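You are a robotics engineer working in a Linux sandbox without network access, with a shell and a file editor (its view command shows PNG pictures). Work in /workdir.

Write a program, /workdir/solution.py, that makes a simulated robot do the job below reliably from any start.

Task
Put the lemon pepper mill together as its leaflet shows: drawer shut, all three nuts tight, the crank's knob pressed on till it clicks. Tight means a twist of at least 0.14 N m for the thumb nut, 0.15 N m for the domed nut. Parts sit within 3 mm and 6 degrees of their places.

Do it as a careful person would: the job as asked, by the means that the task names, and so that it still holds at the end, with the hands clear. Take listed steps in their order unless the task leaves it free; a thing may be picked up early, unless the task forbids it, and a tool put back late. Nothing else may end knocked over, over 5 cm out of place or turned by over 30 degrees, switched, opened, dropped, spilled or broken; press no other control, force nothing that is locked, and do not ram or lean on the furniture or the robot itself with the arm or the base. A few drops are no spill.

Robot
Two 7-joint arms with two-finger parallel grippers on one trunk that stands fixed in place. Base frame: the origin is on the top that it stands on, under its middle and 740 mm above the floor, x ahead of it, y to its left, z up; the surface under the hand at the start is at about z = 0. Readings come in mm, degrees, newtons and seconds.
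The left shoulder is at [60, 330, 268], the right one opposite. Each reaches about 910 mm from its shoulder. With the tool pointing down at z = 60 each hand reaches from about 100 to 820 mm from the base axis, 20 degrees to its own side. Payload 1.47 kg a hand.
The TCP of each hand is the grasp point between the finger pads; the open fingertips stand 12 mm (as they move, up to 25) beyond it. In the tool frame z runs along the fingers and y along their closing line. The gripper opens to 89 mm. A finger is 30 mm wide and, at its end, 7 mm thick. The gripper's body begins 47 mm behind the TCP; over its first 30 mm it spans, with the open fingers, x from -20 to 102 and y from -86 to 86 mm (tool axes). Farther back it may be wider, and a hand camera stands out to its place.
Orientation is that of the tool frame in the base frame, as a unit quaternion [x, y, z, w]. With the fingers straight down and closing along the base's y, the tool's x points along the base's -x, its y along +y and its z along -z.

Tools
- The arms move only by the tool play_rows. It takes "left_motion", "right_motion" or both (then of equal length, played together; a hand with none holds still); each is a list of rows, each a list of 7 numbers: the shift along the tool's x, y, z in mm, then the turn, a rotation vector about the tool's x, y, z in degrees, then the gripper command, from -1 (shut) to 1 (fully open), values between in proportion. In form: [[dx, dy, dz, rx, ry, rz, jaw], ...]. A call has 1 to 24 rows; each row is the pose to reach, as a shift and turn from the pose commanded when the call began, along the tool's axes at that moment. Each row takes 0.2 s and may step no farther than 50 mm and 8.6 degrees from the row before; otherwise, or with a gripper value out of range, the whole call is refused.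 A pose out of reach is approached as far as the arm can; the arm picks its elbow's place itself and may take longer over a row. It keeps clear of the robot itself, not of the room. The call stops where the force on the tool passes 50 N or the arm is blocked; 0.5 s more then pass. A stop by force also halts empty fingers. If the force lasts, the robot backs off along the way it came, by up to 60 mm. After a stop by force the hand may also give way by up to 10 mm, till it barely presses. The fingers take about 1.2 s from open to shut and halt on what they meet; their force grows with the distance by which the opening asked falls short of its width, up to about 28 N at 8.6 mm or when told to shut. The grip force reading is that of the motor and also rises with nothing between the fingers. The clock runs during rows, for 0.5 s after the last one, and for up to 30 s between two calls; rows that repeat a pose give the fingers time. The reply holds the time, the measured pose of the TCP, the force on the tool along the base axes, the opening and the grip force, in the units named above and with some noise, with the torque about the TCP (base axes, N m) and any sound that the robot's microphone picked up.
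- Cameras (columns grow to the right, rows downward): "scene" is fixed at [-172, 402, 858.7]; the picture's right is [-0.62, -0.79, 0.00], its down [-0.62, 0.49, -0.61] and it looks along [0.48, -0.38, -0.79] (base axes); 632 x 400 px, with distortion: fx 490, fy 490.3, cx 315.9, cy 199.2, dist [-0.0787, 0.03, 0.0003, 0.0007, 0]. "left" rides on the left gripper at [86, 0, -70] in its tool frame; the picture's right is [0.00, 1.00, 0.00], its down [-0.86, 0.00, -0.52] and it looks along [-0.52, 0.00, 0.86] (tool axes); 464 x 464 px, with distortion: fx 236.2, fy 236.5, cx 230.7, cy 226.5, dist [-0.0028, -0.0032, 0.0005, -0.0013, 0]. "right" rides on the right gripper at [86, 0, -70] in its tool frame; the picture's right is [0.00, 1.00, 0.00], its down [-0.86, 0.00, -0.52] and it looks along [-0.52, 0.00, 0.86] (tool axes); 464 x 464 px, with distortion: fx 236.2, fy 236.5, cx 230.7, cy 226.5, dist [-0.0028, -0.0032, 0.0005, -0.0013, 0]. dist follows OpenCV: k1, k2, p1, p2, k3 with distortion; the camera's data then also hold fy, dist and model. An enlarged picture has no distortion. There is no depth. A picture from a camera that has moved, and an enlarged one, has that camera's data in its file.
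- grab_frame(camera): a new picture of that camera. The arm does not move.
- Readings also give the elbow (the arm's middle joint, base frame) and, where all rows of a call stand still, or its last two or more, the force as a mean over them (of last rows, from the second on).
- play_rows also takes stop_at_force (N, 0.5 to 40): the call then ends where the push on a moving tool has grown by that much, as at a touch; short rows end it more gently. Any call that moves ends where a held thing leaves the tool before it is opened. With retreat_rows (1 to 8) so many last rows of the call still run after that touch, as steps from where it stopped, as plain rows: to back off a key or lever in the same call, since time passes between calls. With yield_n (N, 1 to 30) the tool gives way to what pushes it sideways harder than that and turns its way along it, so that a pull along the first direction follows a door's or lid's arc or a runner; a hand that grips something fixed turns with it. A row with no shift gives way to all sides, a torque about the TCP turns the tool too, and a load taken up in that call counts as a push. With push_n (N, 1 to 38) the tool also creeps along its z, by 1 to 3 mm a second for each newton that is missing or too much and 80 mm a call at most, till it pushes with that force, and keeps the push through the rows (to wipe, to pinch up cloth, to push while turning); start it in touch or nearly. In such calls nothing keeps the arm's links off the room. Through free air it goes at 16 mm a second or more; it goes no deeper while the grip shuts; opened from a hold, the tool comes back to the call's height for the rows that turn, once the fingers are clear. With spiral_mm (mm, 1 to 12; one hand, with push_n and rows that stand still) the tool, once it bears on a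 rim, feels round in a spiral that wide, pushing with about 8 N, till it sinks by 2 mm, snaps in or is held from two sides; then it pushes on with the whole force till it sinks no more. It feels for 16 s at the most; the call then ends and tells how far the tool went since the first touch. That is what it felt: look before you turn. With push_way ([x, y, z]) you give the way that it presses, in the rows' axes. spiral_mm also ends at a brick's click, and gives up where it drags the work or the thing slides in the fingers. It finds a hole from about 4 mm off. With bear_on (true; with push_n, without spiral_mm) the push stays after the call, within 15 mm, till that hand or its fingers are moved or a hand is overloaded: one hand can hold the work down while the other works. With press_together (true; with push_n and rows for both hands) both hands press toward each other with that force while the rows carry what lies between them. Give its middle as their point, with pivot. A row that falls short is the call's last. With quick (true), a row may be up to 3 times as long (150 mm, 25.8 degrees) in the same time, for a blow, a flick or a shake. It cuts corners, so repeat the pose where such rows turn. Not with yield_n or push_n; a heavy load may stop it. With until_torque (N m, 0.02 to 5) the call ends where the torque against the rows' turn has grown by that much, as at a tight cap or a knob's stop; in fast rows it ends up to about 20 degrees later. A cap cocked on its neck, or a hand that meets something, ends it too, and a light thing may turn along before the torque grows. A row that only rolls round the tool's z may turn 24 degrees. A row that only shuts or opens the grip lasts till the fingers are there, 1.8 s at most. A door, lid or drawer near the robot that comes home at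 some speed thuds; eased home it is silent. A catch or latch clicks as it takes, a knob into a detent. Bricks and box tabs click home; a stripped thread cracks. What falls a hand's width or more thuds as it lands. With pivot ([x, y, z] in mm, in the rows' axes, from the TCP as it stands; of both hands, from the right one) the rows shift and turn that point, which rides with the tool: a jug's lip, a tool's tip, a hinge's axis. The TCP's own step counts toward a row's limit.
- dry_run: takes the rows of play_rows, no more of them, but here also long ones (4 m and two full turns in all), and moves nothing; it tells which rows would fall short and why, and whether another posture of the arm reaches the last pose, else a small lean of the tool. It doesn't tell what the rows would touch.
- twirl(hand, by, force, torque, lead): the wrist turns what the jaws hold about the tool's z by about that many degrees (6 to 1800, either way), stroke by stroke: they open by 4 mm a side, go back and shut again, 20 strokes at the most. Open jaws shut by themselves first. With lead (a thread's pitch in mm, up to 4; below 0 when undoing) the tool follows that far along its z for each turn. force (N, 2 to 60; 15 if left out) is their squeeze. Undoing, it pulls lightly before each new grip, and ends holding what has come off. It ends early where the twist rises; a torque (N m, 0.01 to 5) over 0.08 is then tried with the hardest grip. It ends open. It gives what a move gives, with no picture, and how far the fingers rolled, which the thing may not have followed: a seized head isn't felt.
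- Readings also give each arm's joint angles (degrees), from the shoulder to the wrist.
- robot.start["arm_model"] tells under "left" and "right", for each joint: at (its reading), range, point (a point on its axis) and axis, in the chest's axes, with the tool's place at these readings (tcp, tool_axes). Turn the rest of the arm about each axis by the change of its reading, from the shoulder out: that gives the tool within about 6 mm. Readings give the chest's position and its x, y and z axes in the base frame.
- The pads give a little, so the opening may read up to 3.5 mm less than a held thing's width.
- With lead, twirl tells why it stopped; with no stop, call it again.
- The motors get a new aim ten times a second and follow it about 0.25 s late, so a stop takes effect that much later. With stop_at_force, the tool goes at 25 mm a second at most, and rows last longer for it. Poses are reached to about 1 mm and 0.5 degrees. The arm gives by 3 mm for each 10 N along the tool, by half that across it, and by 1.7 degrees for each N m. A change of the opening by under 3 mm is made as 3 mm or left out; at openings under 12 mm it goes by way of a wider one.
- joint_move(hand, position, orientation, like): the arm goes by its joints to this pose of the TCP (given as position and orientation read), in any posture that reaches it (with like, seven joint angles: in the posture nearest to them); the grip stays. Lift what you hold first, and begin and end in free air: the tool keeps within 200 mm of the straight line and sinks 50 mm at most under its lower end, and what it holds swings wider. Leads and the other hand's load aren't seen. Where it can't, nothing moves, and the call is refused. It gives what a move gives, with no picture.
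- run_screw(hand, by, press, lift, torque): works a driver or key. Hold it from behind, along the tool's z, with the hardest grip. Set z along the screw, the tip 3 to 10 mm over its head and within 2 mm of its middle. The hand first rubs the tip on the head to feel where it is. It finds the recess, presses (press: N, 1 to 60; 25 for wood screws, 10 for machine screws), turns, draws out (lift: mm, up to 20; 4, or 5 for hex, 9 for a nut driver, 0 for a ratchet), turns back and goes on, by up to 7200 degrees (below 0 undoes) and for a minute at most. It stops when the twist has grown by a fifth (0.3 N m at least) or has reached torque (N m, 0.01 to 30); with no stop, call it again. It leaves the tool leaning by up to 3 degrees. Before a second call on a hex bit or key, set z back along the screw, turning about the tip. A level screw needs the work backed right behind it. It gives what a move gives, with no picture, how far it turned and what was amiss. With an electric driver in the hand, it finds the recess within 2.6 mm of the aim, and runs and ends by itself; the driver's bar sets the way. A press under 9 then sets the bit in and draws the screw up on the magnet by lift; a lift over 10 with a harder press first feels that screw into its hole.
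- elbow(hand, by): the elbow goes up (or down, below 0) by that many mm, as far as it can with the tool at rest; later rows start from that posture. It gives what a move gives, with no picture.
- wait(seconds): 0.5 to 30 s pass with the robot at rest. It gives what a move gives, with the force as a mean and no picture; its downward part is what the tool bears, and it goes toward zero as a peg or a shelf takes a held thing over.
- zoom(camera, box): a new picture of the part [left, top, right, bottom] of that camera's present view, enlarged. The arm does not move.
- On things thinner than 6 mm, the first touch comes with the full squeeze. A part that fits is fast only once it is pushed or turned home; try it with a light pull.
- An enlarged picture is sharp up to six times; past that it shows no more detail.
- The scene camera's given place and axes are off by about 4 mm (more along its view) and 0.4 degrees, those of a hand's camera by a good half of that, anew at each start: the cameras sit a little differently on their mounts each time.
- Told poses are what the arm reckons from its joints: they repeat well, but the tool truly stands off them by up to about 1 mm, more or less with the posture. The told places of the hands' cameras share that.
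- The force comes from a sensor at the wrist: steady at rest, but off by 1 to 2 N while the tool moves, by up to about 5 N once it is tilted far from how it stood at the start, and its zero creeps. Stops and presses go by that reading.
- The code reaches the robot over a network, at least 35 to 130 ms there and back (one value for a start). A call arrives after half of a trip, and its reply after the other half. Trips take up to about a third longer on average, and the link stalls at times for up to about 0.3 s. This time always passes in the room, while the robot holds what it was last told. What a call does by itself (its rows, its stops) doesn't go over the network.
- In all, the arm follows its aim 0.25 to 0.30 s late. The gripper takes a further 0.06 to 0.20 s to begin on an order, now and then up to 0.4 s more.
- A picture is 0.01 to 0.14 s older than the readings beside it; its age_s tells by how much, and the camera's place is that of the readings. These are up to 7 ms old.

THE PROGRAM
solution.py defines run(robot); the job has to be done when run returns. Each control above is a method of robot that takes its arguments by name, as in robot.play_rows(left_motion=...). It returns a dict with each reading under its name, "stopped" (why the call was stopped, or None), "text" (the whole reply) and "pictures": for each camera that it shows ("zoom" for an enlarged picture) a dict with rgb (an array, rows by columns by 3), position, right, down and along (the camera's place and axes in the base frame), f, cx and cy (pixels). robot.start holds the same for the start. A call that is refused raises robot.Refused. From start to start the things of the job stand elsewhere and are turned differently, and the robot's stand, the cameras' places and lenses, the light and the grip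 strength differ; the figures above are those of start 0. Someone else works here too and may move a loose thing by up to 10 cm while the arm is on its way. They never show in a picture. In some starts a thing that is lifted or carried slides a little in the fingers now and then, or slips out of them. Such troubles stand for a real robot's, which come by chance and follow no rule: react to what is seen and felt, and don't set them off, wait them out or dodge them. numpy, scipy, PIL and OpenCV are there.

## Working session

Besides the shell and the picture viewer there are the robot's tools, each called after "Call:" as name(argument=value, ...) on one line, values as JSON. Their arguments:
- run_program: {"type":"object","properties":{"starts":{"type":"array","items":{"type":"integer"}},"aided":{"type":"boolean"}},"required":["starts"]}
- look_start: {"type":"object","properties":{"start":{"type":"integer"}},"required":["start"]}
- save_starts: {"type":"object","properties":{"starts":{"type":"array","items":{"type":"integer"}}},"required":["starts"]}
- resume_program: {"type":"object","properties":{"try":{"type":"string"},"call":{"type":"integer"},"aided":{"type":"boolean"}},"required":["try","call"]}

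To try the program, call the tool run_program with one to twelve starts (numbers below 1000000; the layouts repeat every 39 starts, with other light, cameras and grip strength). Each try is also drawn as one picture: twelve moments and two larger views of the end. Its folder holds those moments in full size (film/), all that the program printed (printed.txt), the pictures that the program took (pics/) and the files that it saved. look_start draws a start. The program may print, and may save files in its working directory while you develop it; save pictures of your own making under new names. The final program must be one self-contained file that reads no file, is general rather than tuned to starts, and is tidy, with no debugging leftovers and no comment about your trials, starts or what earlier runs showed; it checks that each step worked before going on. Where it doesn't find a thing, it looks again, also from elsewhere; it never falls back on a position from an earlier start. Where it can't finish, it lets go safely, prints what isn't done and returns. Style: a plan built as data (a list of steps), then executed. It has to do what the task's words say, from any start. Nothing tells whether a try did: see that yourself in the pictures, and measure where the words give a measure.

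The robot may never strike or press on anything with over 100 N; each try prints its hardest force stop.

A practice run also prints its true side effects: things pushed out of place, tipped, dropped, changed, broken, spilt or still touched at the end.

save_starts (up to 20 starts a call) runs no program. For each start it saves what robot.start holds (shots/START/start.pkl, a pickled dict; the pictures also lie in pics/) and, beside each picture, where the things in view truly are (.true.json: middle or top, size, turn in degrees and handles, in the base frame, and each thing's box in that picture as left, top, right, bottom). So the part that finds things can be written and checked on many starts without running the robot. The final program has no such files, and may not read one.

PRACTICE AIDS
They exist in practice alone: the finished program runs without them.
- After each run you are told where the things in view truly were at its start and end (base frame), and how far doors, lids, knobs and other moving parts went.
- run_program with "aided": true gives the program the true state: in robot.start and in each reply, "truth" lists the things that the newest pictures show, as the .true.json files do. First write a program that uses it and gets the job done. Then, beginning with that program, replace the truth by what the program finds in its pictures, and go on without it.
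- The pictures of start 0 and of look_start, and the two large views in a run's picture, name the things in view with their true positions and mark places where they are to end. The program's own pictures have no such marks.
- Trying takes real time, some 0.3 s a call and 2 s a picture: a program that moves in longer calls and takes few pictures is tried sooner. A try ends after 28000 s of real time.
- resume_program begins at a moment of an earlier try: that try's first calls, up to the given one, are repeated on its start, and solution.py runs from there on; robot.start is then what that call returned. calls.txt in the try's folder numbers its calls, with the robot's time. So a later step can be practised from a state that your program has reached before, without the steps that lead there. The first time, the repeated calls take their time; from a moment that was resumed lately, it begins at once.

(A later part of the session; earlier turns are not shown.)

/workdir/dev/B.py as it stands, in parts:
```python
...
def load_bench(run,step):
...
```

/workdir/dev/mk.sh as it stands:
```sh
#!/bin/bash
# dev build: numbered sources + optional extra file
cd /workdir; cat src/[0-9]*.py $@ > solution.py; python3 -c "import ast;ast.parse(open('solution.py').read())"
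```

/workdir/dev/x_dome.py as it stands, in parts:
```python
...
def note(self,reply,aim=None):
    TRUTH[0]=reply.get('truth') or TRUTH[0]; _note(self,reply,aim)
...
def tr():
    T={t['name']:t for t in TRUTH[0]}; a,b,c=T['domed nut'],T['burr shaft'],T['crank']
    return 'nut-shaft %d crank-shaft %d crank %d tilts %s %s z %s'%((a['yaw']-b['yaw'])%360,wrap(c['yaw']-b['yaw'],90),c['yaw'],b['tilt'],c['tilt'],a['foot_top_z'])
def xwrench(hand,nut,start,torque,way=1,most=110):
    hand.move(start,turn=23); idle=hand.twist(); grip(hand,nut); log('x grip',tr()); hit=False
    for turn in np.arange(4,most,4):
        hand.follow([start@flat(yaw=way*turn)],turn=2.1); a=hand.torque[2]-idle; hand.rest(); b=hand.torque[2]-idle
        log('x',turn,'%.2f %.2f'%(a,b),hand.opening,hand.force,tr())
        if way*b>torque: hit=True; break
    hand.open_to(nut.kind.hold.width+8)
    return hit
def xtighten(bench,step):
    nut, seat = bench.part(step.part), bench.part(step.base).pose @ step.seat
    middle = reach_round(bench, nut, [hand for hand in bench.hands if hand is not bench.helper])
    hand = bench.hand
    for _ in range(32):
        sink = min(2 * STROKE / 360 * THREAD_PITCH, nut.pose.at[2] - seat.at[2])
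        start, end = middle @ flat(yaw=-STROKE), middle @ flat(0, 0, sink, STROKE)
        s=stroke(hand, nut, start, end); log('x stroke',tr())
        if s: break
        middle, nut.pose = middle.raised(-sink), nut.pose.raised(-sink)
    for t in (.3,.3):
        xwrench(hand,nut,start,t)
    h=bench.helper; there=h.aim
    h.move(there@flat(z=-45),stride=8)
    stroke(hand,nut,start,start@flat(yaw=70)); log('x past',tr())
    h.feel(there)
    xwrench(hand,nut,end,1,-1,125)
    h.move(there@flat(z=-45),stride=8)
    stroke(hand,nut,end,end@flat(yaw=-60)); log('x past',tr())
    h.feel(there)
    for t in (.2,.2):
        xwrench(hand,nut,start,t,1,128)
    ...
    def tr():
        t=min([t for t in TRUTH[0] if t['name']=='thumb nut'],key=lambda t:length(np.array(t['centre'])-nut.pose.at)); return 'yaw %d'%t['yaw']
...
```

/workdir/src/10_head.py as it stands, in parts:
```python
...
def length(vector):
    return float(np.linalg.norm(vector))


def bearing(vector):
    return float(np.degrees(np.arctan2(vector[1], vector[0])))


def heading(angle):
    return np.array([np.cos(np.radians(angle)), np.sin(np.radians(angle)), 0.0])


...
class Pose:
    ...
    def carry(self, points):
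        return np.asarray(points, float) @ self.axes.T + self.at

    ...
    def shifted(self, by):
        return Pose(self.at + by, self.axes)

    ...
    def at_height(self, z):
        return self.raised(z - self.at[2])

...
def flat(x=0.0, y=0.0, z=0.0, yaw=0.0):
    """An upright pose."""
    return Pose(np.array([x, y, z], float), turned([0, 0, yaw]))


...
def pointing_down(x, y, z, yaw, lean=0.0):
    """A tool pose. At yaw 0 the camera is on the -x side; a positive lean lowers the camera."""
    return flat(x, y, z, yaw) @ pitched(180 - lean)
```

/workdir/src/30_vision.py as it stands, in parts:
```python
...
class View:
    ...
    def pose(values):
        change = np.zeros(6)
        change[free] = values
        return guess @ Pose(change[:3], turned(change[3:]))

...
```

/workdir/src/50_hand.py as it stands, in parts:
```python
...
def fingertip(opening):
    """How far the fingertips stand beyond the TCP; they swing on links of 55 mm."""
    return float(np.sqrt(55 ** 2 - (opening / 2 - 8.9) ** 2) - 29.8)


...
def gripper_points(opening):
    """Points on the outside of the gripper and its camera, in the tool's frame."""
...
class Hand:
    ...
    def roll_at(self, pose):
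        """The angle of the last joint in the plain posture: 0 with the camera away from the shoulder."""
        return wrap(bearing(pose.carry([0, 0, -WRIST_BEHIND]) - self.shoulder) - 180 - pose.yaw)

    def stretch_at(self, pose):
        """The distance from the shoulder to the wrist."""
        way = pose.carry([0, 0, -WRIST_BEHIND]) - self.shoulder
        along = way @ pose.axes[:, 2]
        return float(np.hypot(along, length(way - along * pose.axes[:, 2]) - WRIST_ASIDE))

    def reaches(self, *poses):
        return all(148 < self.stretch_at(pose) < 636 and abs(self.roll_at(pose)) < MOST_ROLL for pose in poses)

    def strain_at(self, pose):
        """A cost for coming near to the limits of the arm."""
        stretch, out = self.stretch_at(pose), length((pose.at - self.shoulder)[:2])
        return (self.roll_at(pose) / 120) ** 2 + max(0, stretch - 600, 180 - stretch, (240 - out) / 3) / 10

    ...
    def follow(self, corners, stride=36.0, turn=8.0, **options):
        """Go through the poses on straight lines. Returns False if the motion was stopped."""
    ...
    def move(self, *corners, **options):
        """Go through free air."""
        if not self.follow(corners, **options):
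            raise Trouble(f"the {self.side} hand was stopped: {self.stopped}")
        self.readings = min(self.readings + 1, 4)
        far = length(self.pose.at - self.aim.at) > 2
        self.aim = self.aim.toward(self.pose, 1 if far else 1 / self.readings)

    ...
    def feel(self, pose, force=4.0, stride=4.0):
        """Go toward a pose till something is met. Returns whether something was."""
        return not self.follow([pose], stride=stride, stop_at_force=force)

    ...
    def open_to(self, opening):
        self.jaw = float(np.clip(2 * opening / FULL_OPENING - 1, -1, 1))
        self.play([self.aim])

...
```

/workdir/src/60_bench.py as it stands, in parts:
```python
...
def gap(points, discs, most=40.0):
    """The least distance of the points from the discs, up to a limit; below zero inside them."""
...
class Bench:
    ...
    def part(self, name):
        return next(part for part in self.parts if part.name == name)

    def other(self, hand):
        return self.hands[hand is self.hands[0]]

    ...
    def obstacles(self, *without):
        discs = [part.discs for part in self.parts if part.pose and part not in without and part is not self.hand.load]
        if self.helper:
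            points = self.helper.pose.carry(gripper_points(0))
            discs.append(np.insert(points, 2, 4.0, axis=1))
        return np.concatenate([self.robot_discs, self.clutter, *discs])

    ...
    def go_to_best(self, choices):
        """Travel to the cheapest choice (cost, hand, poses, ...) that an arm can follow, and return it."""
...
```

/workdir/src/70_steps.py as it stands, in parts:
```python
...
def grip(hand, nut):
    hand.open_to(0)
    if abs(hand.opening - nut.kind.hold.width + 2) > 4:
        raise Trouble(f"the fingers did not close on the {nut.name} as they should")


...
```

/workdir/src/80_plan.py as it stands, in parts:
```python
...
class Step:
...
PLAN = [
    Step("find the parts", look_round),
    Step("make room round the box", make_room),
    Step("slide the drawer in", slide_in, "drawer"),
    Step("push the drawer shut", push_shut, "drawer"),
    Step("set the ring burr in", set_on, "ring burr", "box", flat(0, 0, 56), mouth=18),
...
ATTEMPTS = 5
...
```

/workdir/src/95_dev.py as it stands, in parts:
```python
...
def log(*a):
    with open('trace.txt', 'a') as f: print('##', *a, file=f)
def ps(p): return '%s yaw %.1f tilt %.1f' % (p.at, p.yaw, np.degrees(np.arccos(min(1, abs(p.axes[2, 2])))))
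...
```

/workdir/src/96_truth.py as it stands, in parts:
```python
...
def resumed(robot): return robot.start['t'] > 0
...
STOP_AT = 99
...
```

```bash
cd /workdir; grep '^## x\|TROUB' runs/034_start37/trace.txt | sed -E 's/  +/ /g; s/## x //; s/nut-shaft/n/; s/crank-shaft/cs/; s/ z \[.*//; s/ \[[^]]*\]//; s/crank/c/; s/tilts/t/' | paste - - 
```

```text
grip yaw 131	4 -0.01 0.02 21.2 yaw 131
8 0.07 0.04 20.7 yaw 131	12 -0.20 0.00 20.5 yaw 131
16 -0.24 -0.15 20.5 yaw 134	20 -0.14 -0.05 20.5 yaw 138
24 -0.16 -0.02 20.5 yaw 142	28 -0.09 -0.08 20.5 yaw 146
32 -0.07 0.00 20.5 yaw 150	36 -0.05 -0.03 20.5 yaw 154
40 -0.03 -0.01 20.5 yaw 158	44 -0.03 -0.01 20.5 yaw 162
48 -0.03 -0.03 20.5 yaw 166	52 -0.04 -0.01 20.5 yaw 170
56 -0.01 -0.03 20.5 yaw 174	60 -0.03 0.00 20.5 yaw 178
64 -0.01 0.00 20.5 yaw -178	68 -0.02 -0.01 20.5 yaw -174
grip yaw -170	4 0.01 0.00 20.5 yaw -174
8 0.00 0.00 20.5 yaw -178	12 0.02 0.00 20.5 yaw 178
16 0.00 0.00 20.5 yaw 174	20 0.02 0.01 20.5 yaw 170
24 0.04 0.02 20.5 yaw 166	28 0.04 0.03 20.5 yaw 162
32 0.05 0.02 20.5 yaw 158	36 0.06 0.03 20.5 yaw 154
40 0.08 0.05 20.5 yaw 150	44 0.13 0.03 20.5 yaw 146
48 0.13 0.07 20.5 yaw 142	52 0.21 0.09 20.5 yaw 139
56 0.26 0.17 20.5 yaw 136	60 0.32 0.16 20.5 yaw 132
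64 0.35 0.23 20.7 yaw 129	stroke n 20 cs 0 c 175 t 0 6
stroke n 336 cs 0 c 85 t 0 6	stroke n 214 cs 0 c 72 t 0 6
stroke n 78 cs 0 c 73 t 0 6	stroke n 304 cs 0 c 72 t 0 6
stroke n 174 cs 0 c 72 t 0 6	stroke n 44 cs 0 c 72 t 0 6
stroke n 275 cs 0 c 72 t 0 6	stroke n 145 cs 0 c 72 t 0 6
stroke n 16 cs 0 c 72 t 0 6	stroke n 246 cs 0 c 72 t 0 6
stroke n 123 cs 0 c 72 t 0 6	stroke n 348 cs 1 c 72 t 0 5
stroke n 214 cs 2 c 72 t 0 4	stroke n 81 cs 3 c 72 t 0 3
stroke n 304 cs 2 c 72 t 0 2	stroke n 173 cs 5 c 72 t 0 1
stroke n 40 cs 6 c 72 t 0 0	stroke n 13 cs 6 c 76 t 0 0
grip n 13 cs 6 c 76 t 0 0	4 0.00 0.00 23.9 n 13 cs 7 c 73 t 0 0
8 0.09 0.07 23.7 n 13 cs 7 c 71 t 0 0	12 0.04 0.00 23.2 n 13 cs 7 c 72 t 1 1
16 0.00 0.01 22.3 n 13 cs 7 c 77 t 2 2	20 0.00 -0.01 22.3 n 13 cs 7 c 73 t 2 2
24 0.16 0.03 22.3 n 9 cs 6 c 72 t 2 2	28 0.07 0.07 22.3 n 6 cs 7 c 72 t 2 2
32 0.06 0.04 22.3 n 2 cs 7 c 72 t 2 2	36 0.08 0.06 22.3 n 358 cs 7 c 72 t 2 2
40 0.06 0.04 22.3 n 354 cs 7 c 72 t 1 1	44 0.07 0.05 22.3 n 350 cs 7 c 72 t 1 2
48 0.07 0.04 22.3 n 346 cs 7 c 72 t 2 2	52 0.20 0.16 22.1 n 345 cs 8 c 71 t 1 1
56 0.20 0.15 22.1 n 341 cs 9 c 72 t 1 1	60 0.20 0.13 22.1 n 338 cs 8 c 71 t 1 1
64 0.21 0.14 22.1 n 334 cs 8 c 71 t 1 1	68 0.24 0.15 22.1 n 331 cs 9 c 71 t 1 1
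72 0.07 0.05 22.1 n 323 cs 7 c 72 t 1 1	76 0.09 0.07 22.1 n 319 cs 7 c 72 t 1 1
80 0.08 0.07 22.1 n 316 cs 7 c 72 t 1 1	84 0.08 0.06 22.1 n 311 cs 7 c 72 t 1 1
88 0.09 0.07 22.1 n 308 cs 7 c 72 t 1 1	92 0.09 0.06 22.1 n 304 cs 7 c 72 t 1 1
96 0.09 0.06 22.1 n 299 cs 7 c 72 t 1 1	100 0.09 0.07 22.1 n 296 cs 7 c 72 t 1 1
104 0.14 0.08 22.1 n 292 cs 8 c 72 t 1 1	108 0.27 0.19 22.3 n 292 cs 10 c 71 t 1 1
grip n 292 cs 10 c 72 t 1 1	4 0.05 0.04 23.7 n 292 cs 9 c 71 t 0 0
8 -0.01 -0.01 23.2 n 292 cs 10 c 72 t 1 1	12 0.00 0.00 22.3 n 293 cs 11 c 75 t 2 2
16 0.12 0.13 22.3 n 292 cs 10 c 71 t 2 2	20 0.26 0.18 22.1 n 291 cs 11 c 71 t 2 2
24 0.11 0.06 22.3 n 282 cs 7 c 72 t 2 2	28 0.11 0.08 22.3 n 278 cs 7 c 72 t 2 2
32 0.12 0.05 22.3 n 274 cs 7 c 72 t 2 2	36 0.12 0.08 22.3 n 270 cs 7 c 72 t 2 2
40 0.07 0.04 22.3 n 266 cs 7 c 72 t 2 2	44 0.12 0.08 22.3 n 263 cs 8 c 72 t 2 2
48 0.13 0.08 22.3 n 258 cs 7 c 72 t 2 2	52 0.13 0.07 22.3 n 255 cs 8 c 72 t 1 1
56 0.13 0.08 22.3 n 251 cs 8 c 72 t 1 1	60 0.12 0.09 22.3 n 246 cs 7 c 72 t 1 1
64 0.14 0.09 22.3 n 242 cs 7 c 72 t 2 2	68 0.13 0.07 22.3 n 239 cs 7 c 71 t 1 1
72 0.12 0.07 22.3 n 235 cs 7 c 71 t 1 1	76 0.24 0.23 22.3 n 232 cs 7 c 70 t 1 1
80 0.40 0.39 22.8 n 232 cs 7 c 69 t 0 0	past n 239 cs 14 c 2 t 0 0
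grip n 239 cs 14 c 2 t 1 1	4 0.00 -0.01 23.7 n 239 cs 14 c 6 t 0 0
8 0.00 0.00 23.7 n 239 cs 14 c 10 t 0 0	12 0.01 0.01 23.7 n 239 cs 14 c 14 t 1 1
16 0.01 0.00 23.7 n 239 cs 14 c 18 t 0 0	20 0.00 0.00 23.7 n 239 cs 14 c 22 t 1 1
24 0.01 0.01 23.7 n 238 cs 13 c 26 t 1 1	28 0.00 0.00 23.7 n 239 cs 14 c 30 t 1 1
32 0.00 0.00 23.7 n 238 cs 13 c 34 t 0 0	36 -0.26 -0.26 23.7 n 234 cs 8 c 36 t 1 1
40 -0.22 -0.21 23.9 n 232 cs 7 c 36 t 1 1	44 -0.19 -0.18 23.9 n 232 cs 7 c 36 t 1 1
48 -0.14 -0.14 23.9 n 233 cs 7 c 35 t 1 1	52 -0.09 -0.08 23.7 n 233 cs 7 c 35 t 1 1
56 -0.03 -0.03 23.2 n 232 cs 7 c 35 t 1 1	60 0.02 0.02 22.3 n 237 cs 12 c 30 t 0 0
64 0.01 0.00 22.3 n 238 cs 13 c 34 t 0 0	68 -0.27 -0.25 22.1 n 233 cs 7 c 36 t 1 1
72 -0.40 -0.40 22.8 n 233 cs 7 c 37 t 1 1	76 -0.36 -0.34 23.2 n 233 cs 7 c 37 t 1 1
80 -0.32 -0.31 23.7 n 233 cs 7 c 37 t 1 1	84 -0.27 -0.27 23.7 n 233 cs 7 c 37 t 1 1
88 -0.21 -0.20 23.9 n 232 cs 7 c 37 t 1 1	92 -0.17 -0.17 23.9 n 232 cs 7 c 37 t 1 1
96 -0.12 -0.10 23.7 n 232 cs 7 c 36 t 1 1	100 0.02 0.01 23.7 n 237 cs 10 c 35 t 2 2
104 -0.03 0.01 23.7 n 241 cs 11 c 35 t 2 2	108 0.01 0.02 23.2 n 242 cs 10 c 35 t 2 2
112 0.01 0.01 22.1 n 243 cs 11 c 30 t 2 2	116 0.01 0.01 22.1 n 244 cs 12 c 34 t 2 2
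120 -0.06 0.01 22.1 n 245 cs 10 c 35 t 2 2	124 -0.09 -0.03 22.1 n 246 cs 7 c 35 t 2 2
past n 252 cs 13 c 95 t 0 0	grip n 252 cs 13 c 95 t 0 0
4 0.01 0.00 23.2 n 252 cs 13 c 91 t 0 0	8 0.01 0.00 23.2 n 252 cs 13 c 87 t 0 0
12 0.01 0.00 23.2 n 252 cs 13 c 83 t 0 0	16 0.01 0.00 23.2 n 252 cs 14 c 80 t 0 0
20 0.00 0.01 23.2 n 252 cs 14 c 76 t 0 0	24 0.01 0.10 23.2 n 248 cs 9 c 71 t 0 0
28 0.14 0.08 23.2 n 243 cs 8 c 71 t 0 0	32 0.14 0.09 23.2 n 238 cs 7 c 71 t 0 0
36 0.12 0.08 23.2 n 234 cs 7 c 71 t 0 0	40 0.28 0.29 23.2 n 232 cs 8 c 70 t 0 0
grip n 235 cs 10 c 72 t 0 0	4 0.24 0.24 23.9 n 232 cs 8 c 70 t 0 0
```

```bash
cd /workdir && python3 - <<'EOF'
t=open('/workdir/dev/x_dome.py').read()
t=t[:t.index('    for t in (.3,.3)')]+'''    if not bench.part('crank').fitted:
        for t in (.3,.3): xwrench(hand,nut,start,t)
        xwrench(hand,nut,end,1,-1,70)
        return
    for turn in (8,8,8,13,13,13,23,23,23,23):
        hand.move(start,turn=23); grip(hand,nut); T=[]
        for k in (1,2): hand.follow([start.toward(end,k/2)],turn=turn); T.append(hand.torque[2])
        hand.open_to(32); log('x force',turn,np.array(T),tr())
    xwrench(hand,nut,start,.5,1,70)
    hand.move(middle,turn=23)
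    hand.note(bench.robot.twirl(hand=hand.side,by=270,force=60,torque=.6,lead=1)); log('x twirl',tr(),hand.text.split('\\n')[-3:])
def xgrip(bench, step):
    axis, discs = bench.part("shaft").pose.at_height(103).at, bench.obstacles(bench.part('shaft'),bench.part('domed nut'))
    choices = []
    for hand, aside, lean in product(bench.hands, range(-75, 76, 15), (75,70)):
        toward, turner = bearing(axis - hand.shoulder) + aside, bench.other(hand)
        tool = pointing_down(*axis + 10 * heading(toward), toward, lean) @ flat(z=-fingertip(12))
        outside = tool.shifted(-50 * heading(toward))
        distance = length((axis - turner.shoulder)[:2])
        if hand.reaches(tool, outside) and turner.mount_error.any() and 245 < distance < 660:
            room = min(gap(pose.carry(gripper_points(30)), discs) for pose in (tool, outside))
            if room > 1:
                cost = hand.strain_at(tool) + 10 / room + abs(abs(aside) - 45) / 30 + abs(distance - 400) / 50
                choices.append((cost, hand, [outside, tool]))
    log('x choices',len(choices))
    if step is None: return choices
    choice = bench.go_to_best(choices)
    bench.hand.open_to(30)
    bench.hand.feel(choice[2][1]); bench.hand.open_to(0)
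    bench.helper = bench.hand
_run=run
def run(robot):
    global STOP_AT,ATTEMPTS
    PLAN[15]=replace(PLAN[15],action=xtighten); STOP_AT=16; ATTEMPTS=2
    if not resumed(robot):
        PLAN[:]=[PLAN[i] for i in (0,4,5,13)]+[Step('grip',xgrip),PLAN[15],PLAN[16]]; STOP_AT=6
    _run(robot)
'''
open('/workdir/dev/x_dome.py','w').write(t)
EOF
dev/mk.sh dev/x_dome.py; cat > /tmp/t.py <<'EOF'
exec(open('/workdir/dev/B.py').read()); exec(open('/workdir/dev/x_dome.py').read())
b=load_bench('032_start37',6)
for c in sorted(xgrip(b,None),key=lambda c:c[0]):
    h=c[1];t=c[2][1]; b.helper=h; h.pose=t
    d=b.obstacles(b.part('shaft'))
    print(round(c[0],1),h.side,ps(t),round(h.stretch_at(t)),round(h.roll_at(t)),[round(gap(pointing_down(289,43,179,y).carry(gripper_points(32)),d)) for y in range(0,360,30)])
EOF
python3 /tmp/t.py
```

```text
3.8 left [290.86  55.94 111.59] yaw -96.5 tilt 70.0 195 -93 [15, 12, 16, 21, 14, 13, 15, 12, 16, 21, 14, 13]
4.5 right [276.29  46.3  111.59] yaw -16.6 tilt 70.0 375 -73 [18, 13, 14, 14, 13, 19, 18, 13, 14, 14, 13, 19]
4.5 left [290.94  56.59 109.5 ] yaw -96.5 tilt 75.0 201 -92 [21, 18, 22, 26, 19, 19, 21, 18, 22, 26, 19, 19]
4.5 left [276.86  36.98 111.59] yaw 23.5 tilt 70.0 321 67 [17, 22, 14, 14, 16, 13, 17, 22, 14, 14, 16, 13]
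4.6 right [277.36  35.94 111.59] yaw 28.4 tilt 70.0 207 -121 [16, 23, 15, 13, 16, 13, 16, 23, 15, 13, 16, 13]
4.6 right [288.95  28.81 111.59] yaw 88.4 tilt 70.0 207 121 [16, 13, 16, 23, 16, 14, 16, 13, 16, 23, 16, 14]
4.8 right [275.66  46.49 109.5 ] yaw -16.6 tilt 75.0 382 -72 [23, 19, 20, 19, 19, 24, 23, 19, 20, 19, 19, 24]
4.8 left [276.25  36.72 109.5 ] yaw 23.5 tilt 75.0 329 66 [22, 26, 20, 19, 21, 18, 22, 26, 20, 19, 21, 18]
4.9 left [275.16  44.02 109.5 ] yaw -6.5 tilt 75.0 201 92 [26, 19, 19, 21, 18, 22, 26, 19, 19, 21, 18, 22]
4.9 right [276.78  35.63 109.5 ] yaw 28.4 tilt 75.0 210 -120 [21, 27, 21, 19, 22, 19, 21, 27, 21, 19, 22, 19]
4.9 right [288.93  28.15 109.5 ] yaw 88.4 tilt 75.0 210 120 [23, 19, 22, 27, 21, 19, 23, 19, 22, 27, 21, 19]
5.2 left [275.81  43.95 111.59] yaw -6.5 tilt 70.0 195 93 [21, 14, 13, 15, 12, 16, 21, 14, 13, 15, 12, 16]
6.3 right [285.44  29.37 111.59] yaw 73.4 tilt 70.0 194 147 [14, 14, 20, 19, 14, 15, 14, 14, 20, 19, 14, 15]
6.7 right [292.49  29.18 111.59] yaw 103.4 tilt 70.0 251 102 [15, 15, 14, 20, 19, 14, 15, 15, 14, 20, 19, 14]
```

```bash
cd /workdir && cat dev/x_dome.py && wc -l src/*.py && cat dev/mk.sh
```

```text
TRUTH=[None]
_note=Hand.note
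def note(self,reply,aim=None):
    TRUTH[0]=reply.get('truth') or TRUTH[0]; _note(self,reply,aim)
Hand.note=note
def tr():
    T={t['name']:t for t in TRUTH[0]}; a,b,c=T['domed nut'],T['burr shaft'],T['crank']
    return 'nut-shaft %d crank-shaft %d crank %d tilts %s %s z %s'%((a['yaw']-b['yaw'])%360,wrap(c['yaw']-b['yaw'],90),c['yaw'],b['tilt'],c['tilt'],a['foot_top_z'])
def xwrench(hand,nut,start,torque,way=1,most=110):
    hand.move(start,turn=23); idle=hand.twist(); grip(hand,nut); log('x grip',tr()); hit=False
    for turn in np.arange(4,most,4):
        hand.follow([start@flat(yaw=way*turn)],turn=2.1); a=hand.torque[2]-idle; hand.rest(); b=hand.torque[2]-idle
        log('x',turn,'%.2f %.2f'%(a,b),hand.opening,hand.force,tr())
        if way*b>torque: hit=True; break
    hand.open_to(nut.kind.hold.width+8)
    return hit
def xtighten(bench,step):
    nut, seat = bench.part(step.part), bench.part(step.base).pose @ step.seat
    middle = reach_round(bench, nut, [hand for hand in bench.hands if hand is not bench.helper])
    hand = bench.hand
    for _ in range(32):
        sink = min(2 * STROKE / 360 * THREAD_PITCH, nut.pose.at[2] - seat.at[2])
        start, end = middle @ flat(yaw=-STROKE), middle @ flat(0, 0, sink, STROKE)
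        s=stroke(hand, nut, start, end); log('x stroke',tr())
        if s: break
        middle, nut.pose = middle.raised(-sink), nut.pose.raised(-sink)
    if not bench.part('crank').fitted:
        for t in (.3,.3): xwrench(hand,nut,start,t)
        xwrench(hand,nut,end,1,-1,70)
        return
    for turn in (8,8,8,13,13,13,23,23,23,23):
        hand.move(start,turn=23); grip(hand,nut); T=[]
        for k in (1,2): hand.follow([start.toward(end,k/2)],turn=turn); T.append(hand.torque[2])
        hand.open_to(32); log('x force',turn,np.array(T),tr())
    xwrench(hand,nut,start,.5,1,70)
    hand.move(middle,turn=23)
    hand.note(bench.robot.twirl(hand=hand.side,by=270,force=60,torque=.6,lead=1)); log('x twirl',tr(),hand.text.split('\n')[-3:])
def xgrip(bench, step):
    axis, discs = bench.part("shaft").pose.at_height(103).at, bench.obstacles(bench.part('shaft'),bench.part('domed nut'))
    choices = []
    for hand, aside, lean in product(bench.hands, range(-75, 76, 15), (75,70)):
        toward, turner = bearing(axis - hand.shoulder) + aside, bench.other(hand)
        tool = pointing_down(*axis + 10 * heading(toward), toward, lean) @ flat(z=-fingertip(12))
        outside = tool.shifted(-50 * heading(toward))
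        distance = length((axis - turner.shoulder)[:2])
        if hand.reaches(tool, outside) and turner.mount_error.any() and 245 < distance < 660:
            room = min(gap(pose.carry(gripper_points(30)), discs) for pose in (tool, outside))
            if room > 1:
                cost = hand.strain_at(tool) + 10 / room + abs(abs(aside) - 45) / 30 + abs(distance - 400) / 50
                choices.append((cost, hand, [outside, tool]))
    log('x choices',len(choices))
    if step is None: return choices
    choice = bench.go_to_best(choices)
    bench.hand.open_to(30)
    bench.hand.feel(choice[2][1]); bench.hand.open_to(0)
    bench.helper = bench.hand
_run=run
def run(robot):
    global STOP_AT,ATTEMPTS
    PLAN[15]=replace(PLAN[15],action=xtighten); STOP_AT=16; ATTEMPTS=2
    if not resumed(robot):
        PLAN[:]=[PLAN[i] for i in (0,4,5,13)]+[Step('grip',xgrip),PLAN[15],PLAN[16]]; STOP_AT=6
    _run(robot)
  103 src/10_head.py
  185 src/20_parts.py
  142 src/30_vision.py
  123 src/40_find.py
  236 src/50_hand.py
  444 src/60_bench.py
  427 src/70_steps.py
   73 src/80_plan.py
   23 src/95_dev.py
   41 src/96_truth.py
 1797 total
#!/bin/bash
# dev build: numbered sources + optional extra file
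cd /workdir; cat src/[0-9]*.py $@ > solution.py; python3 -c "import ast;ast.parse(open('solution.py').read())"
```

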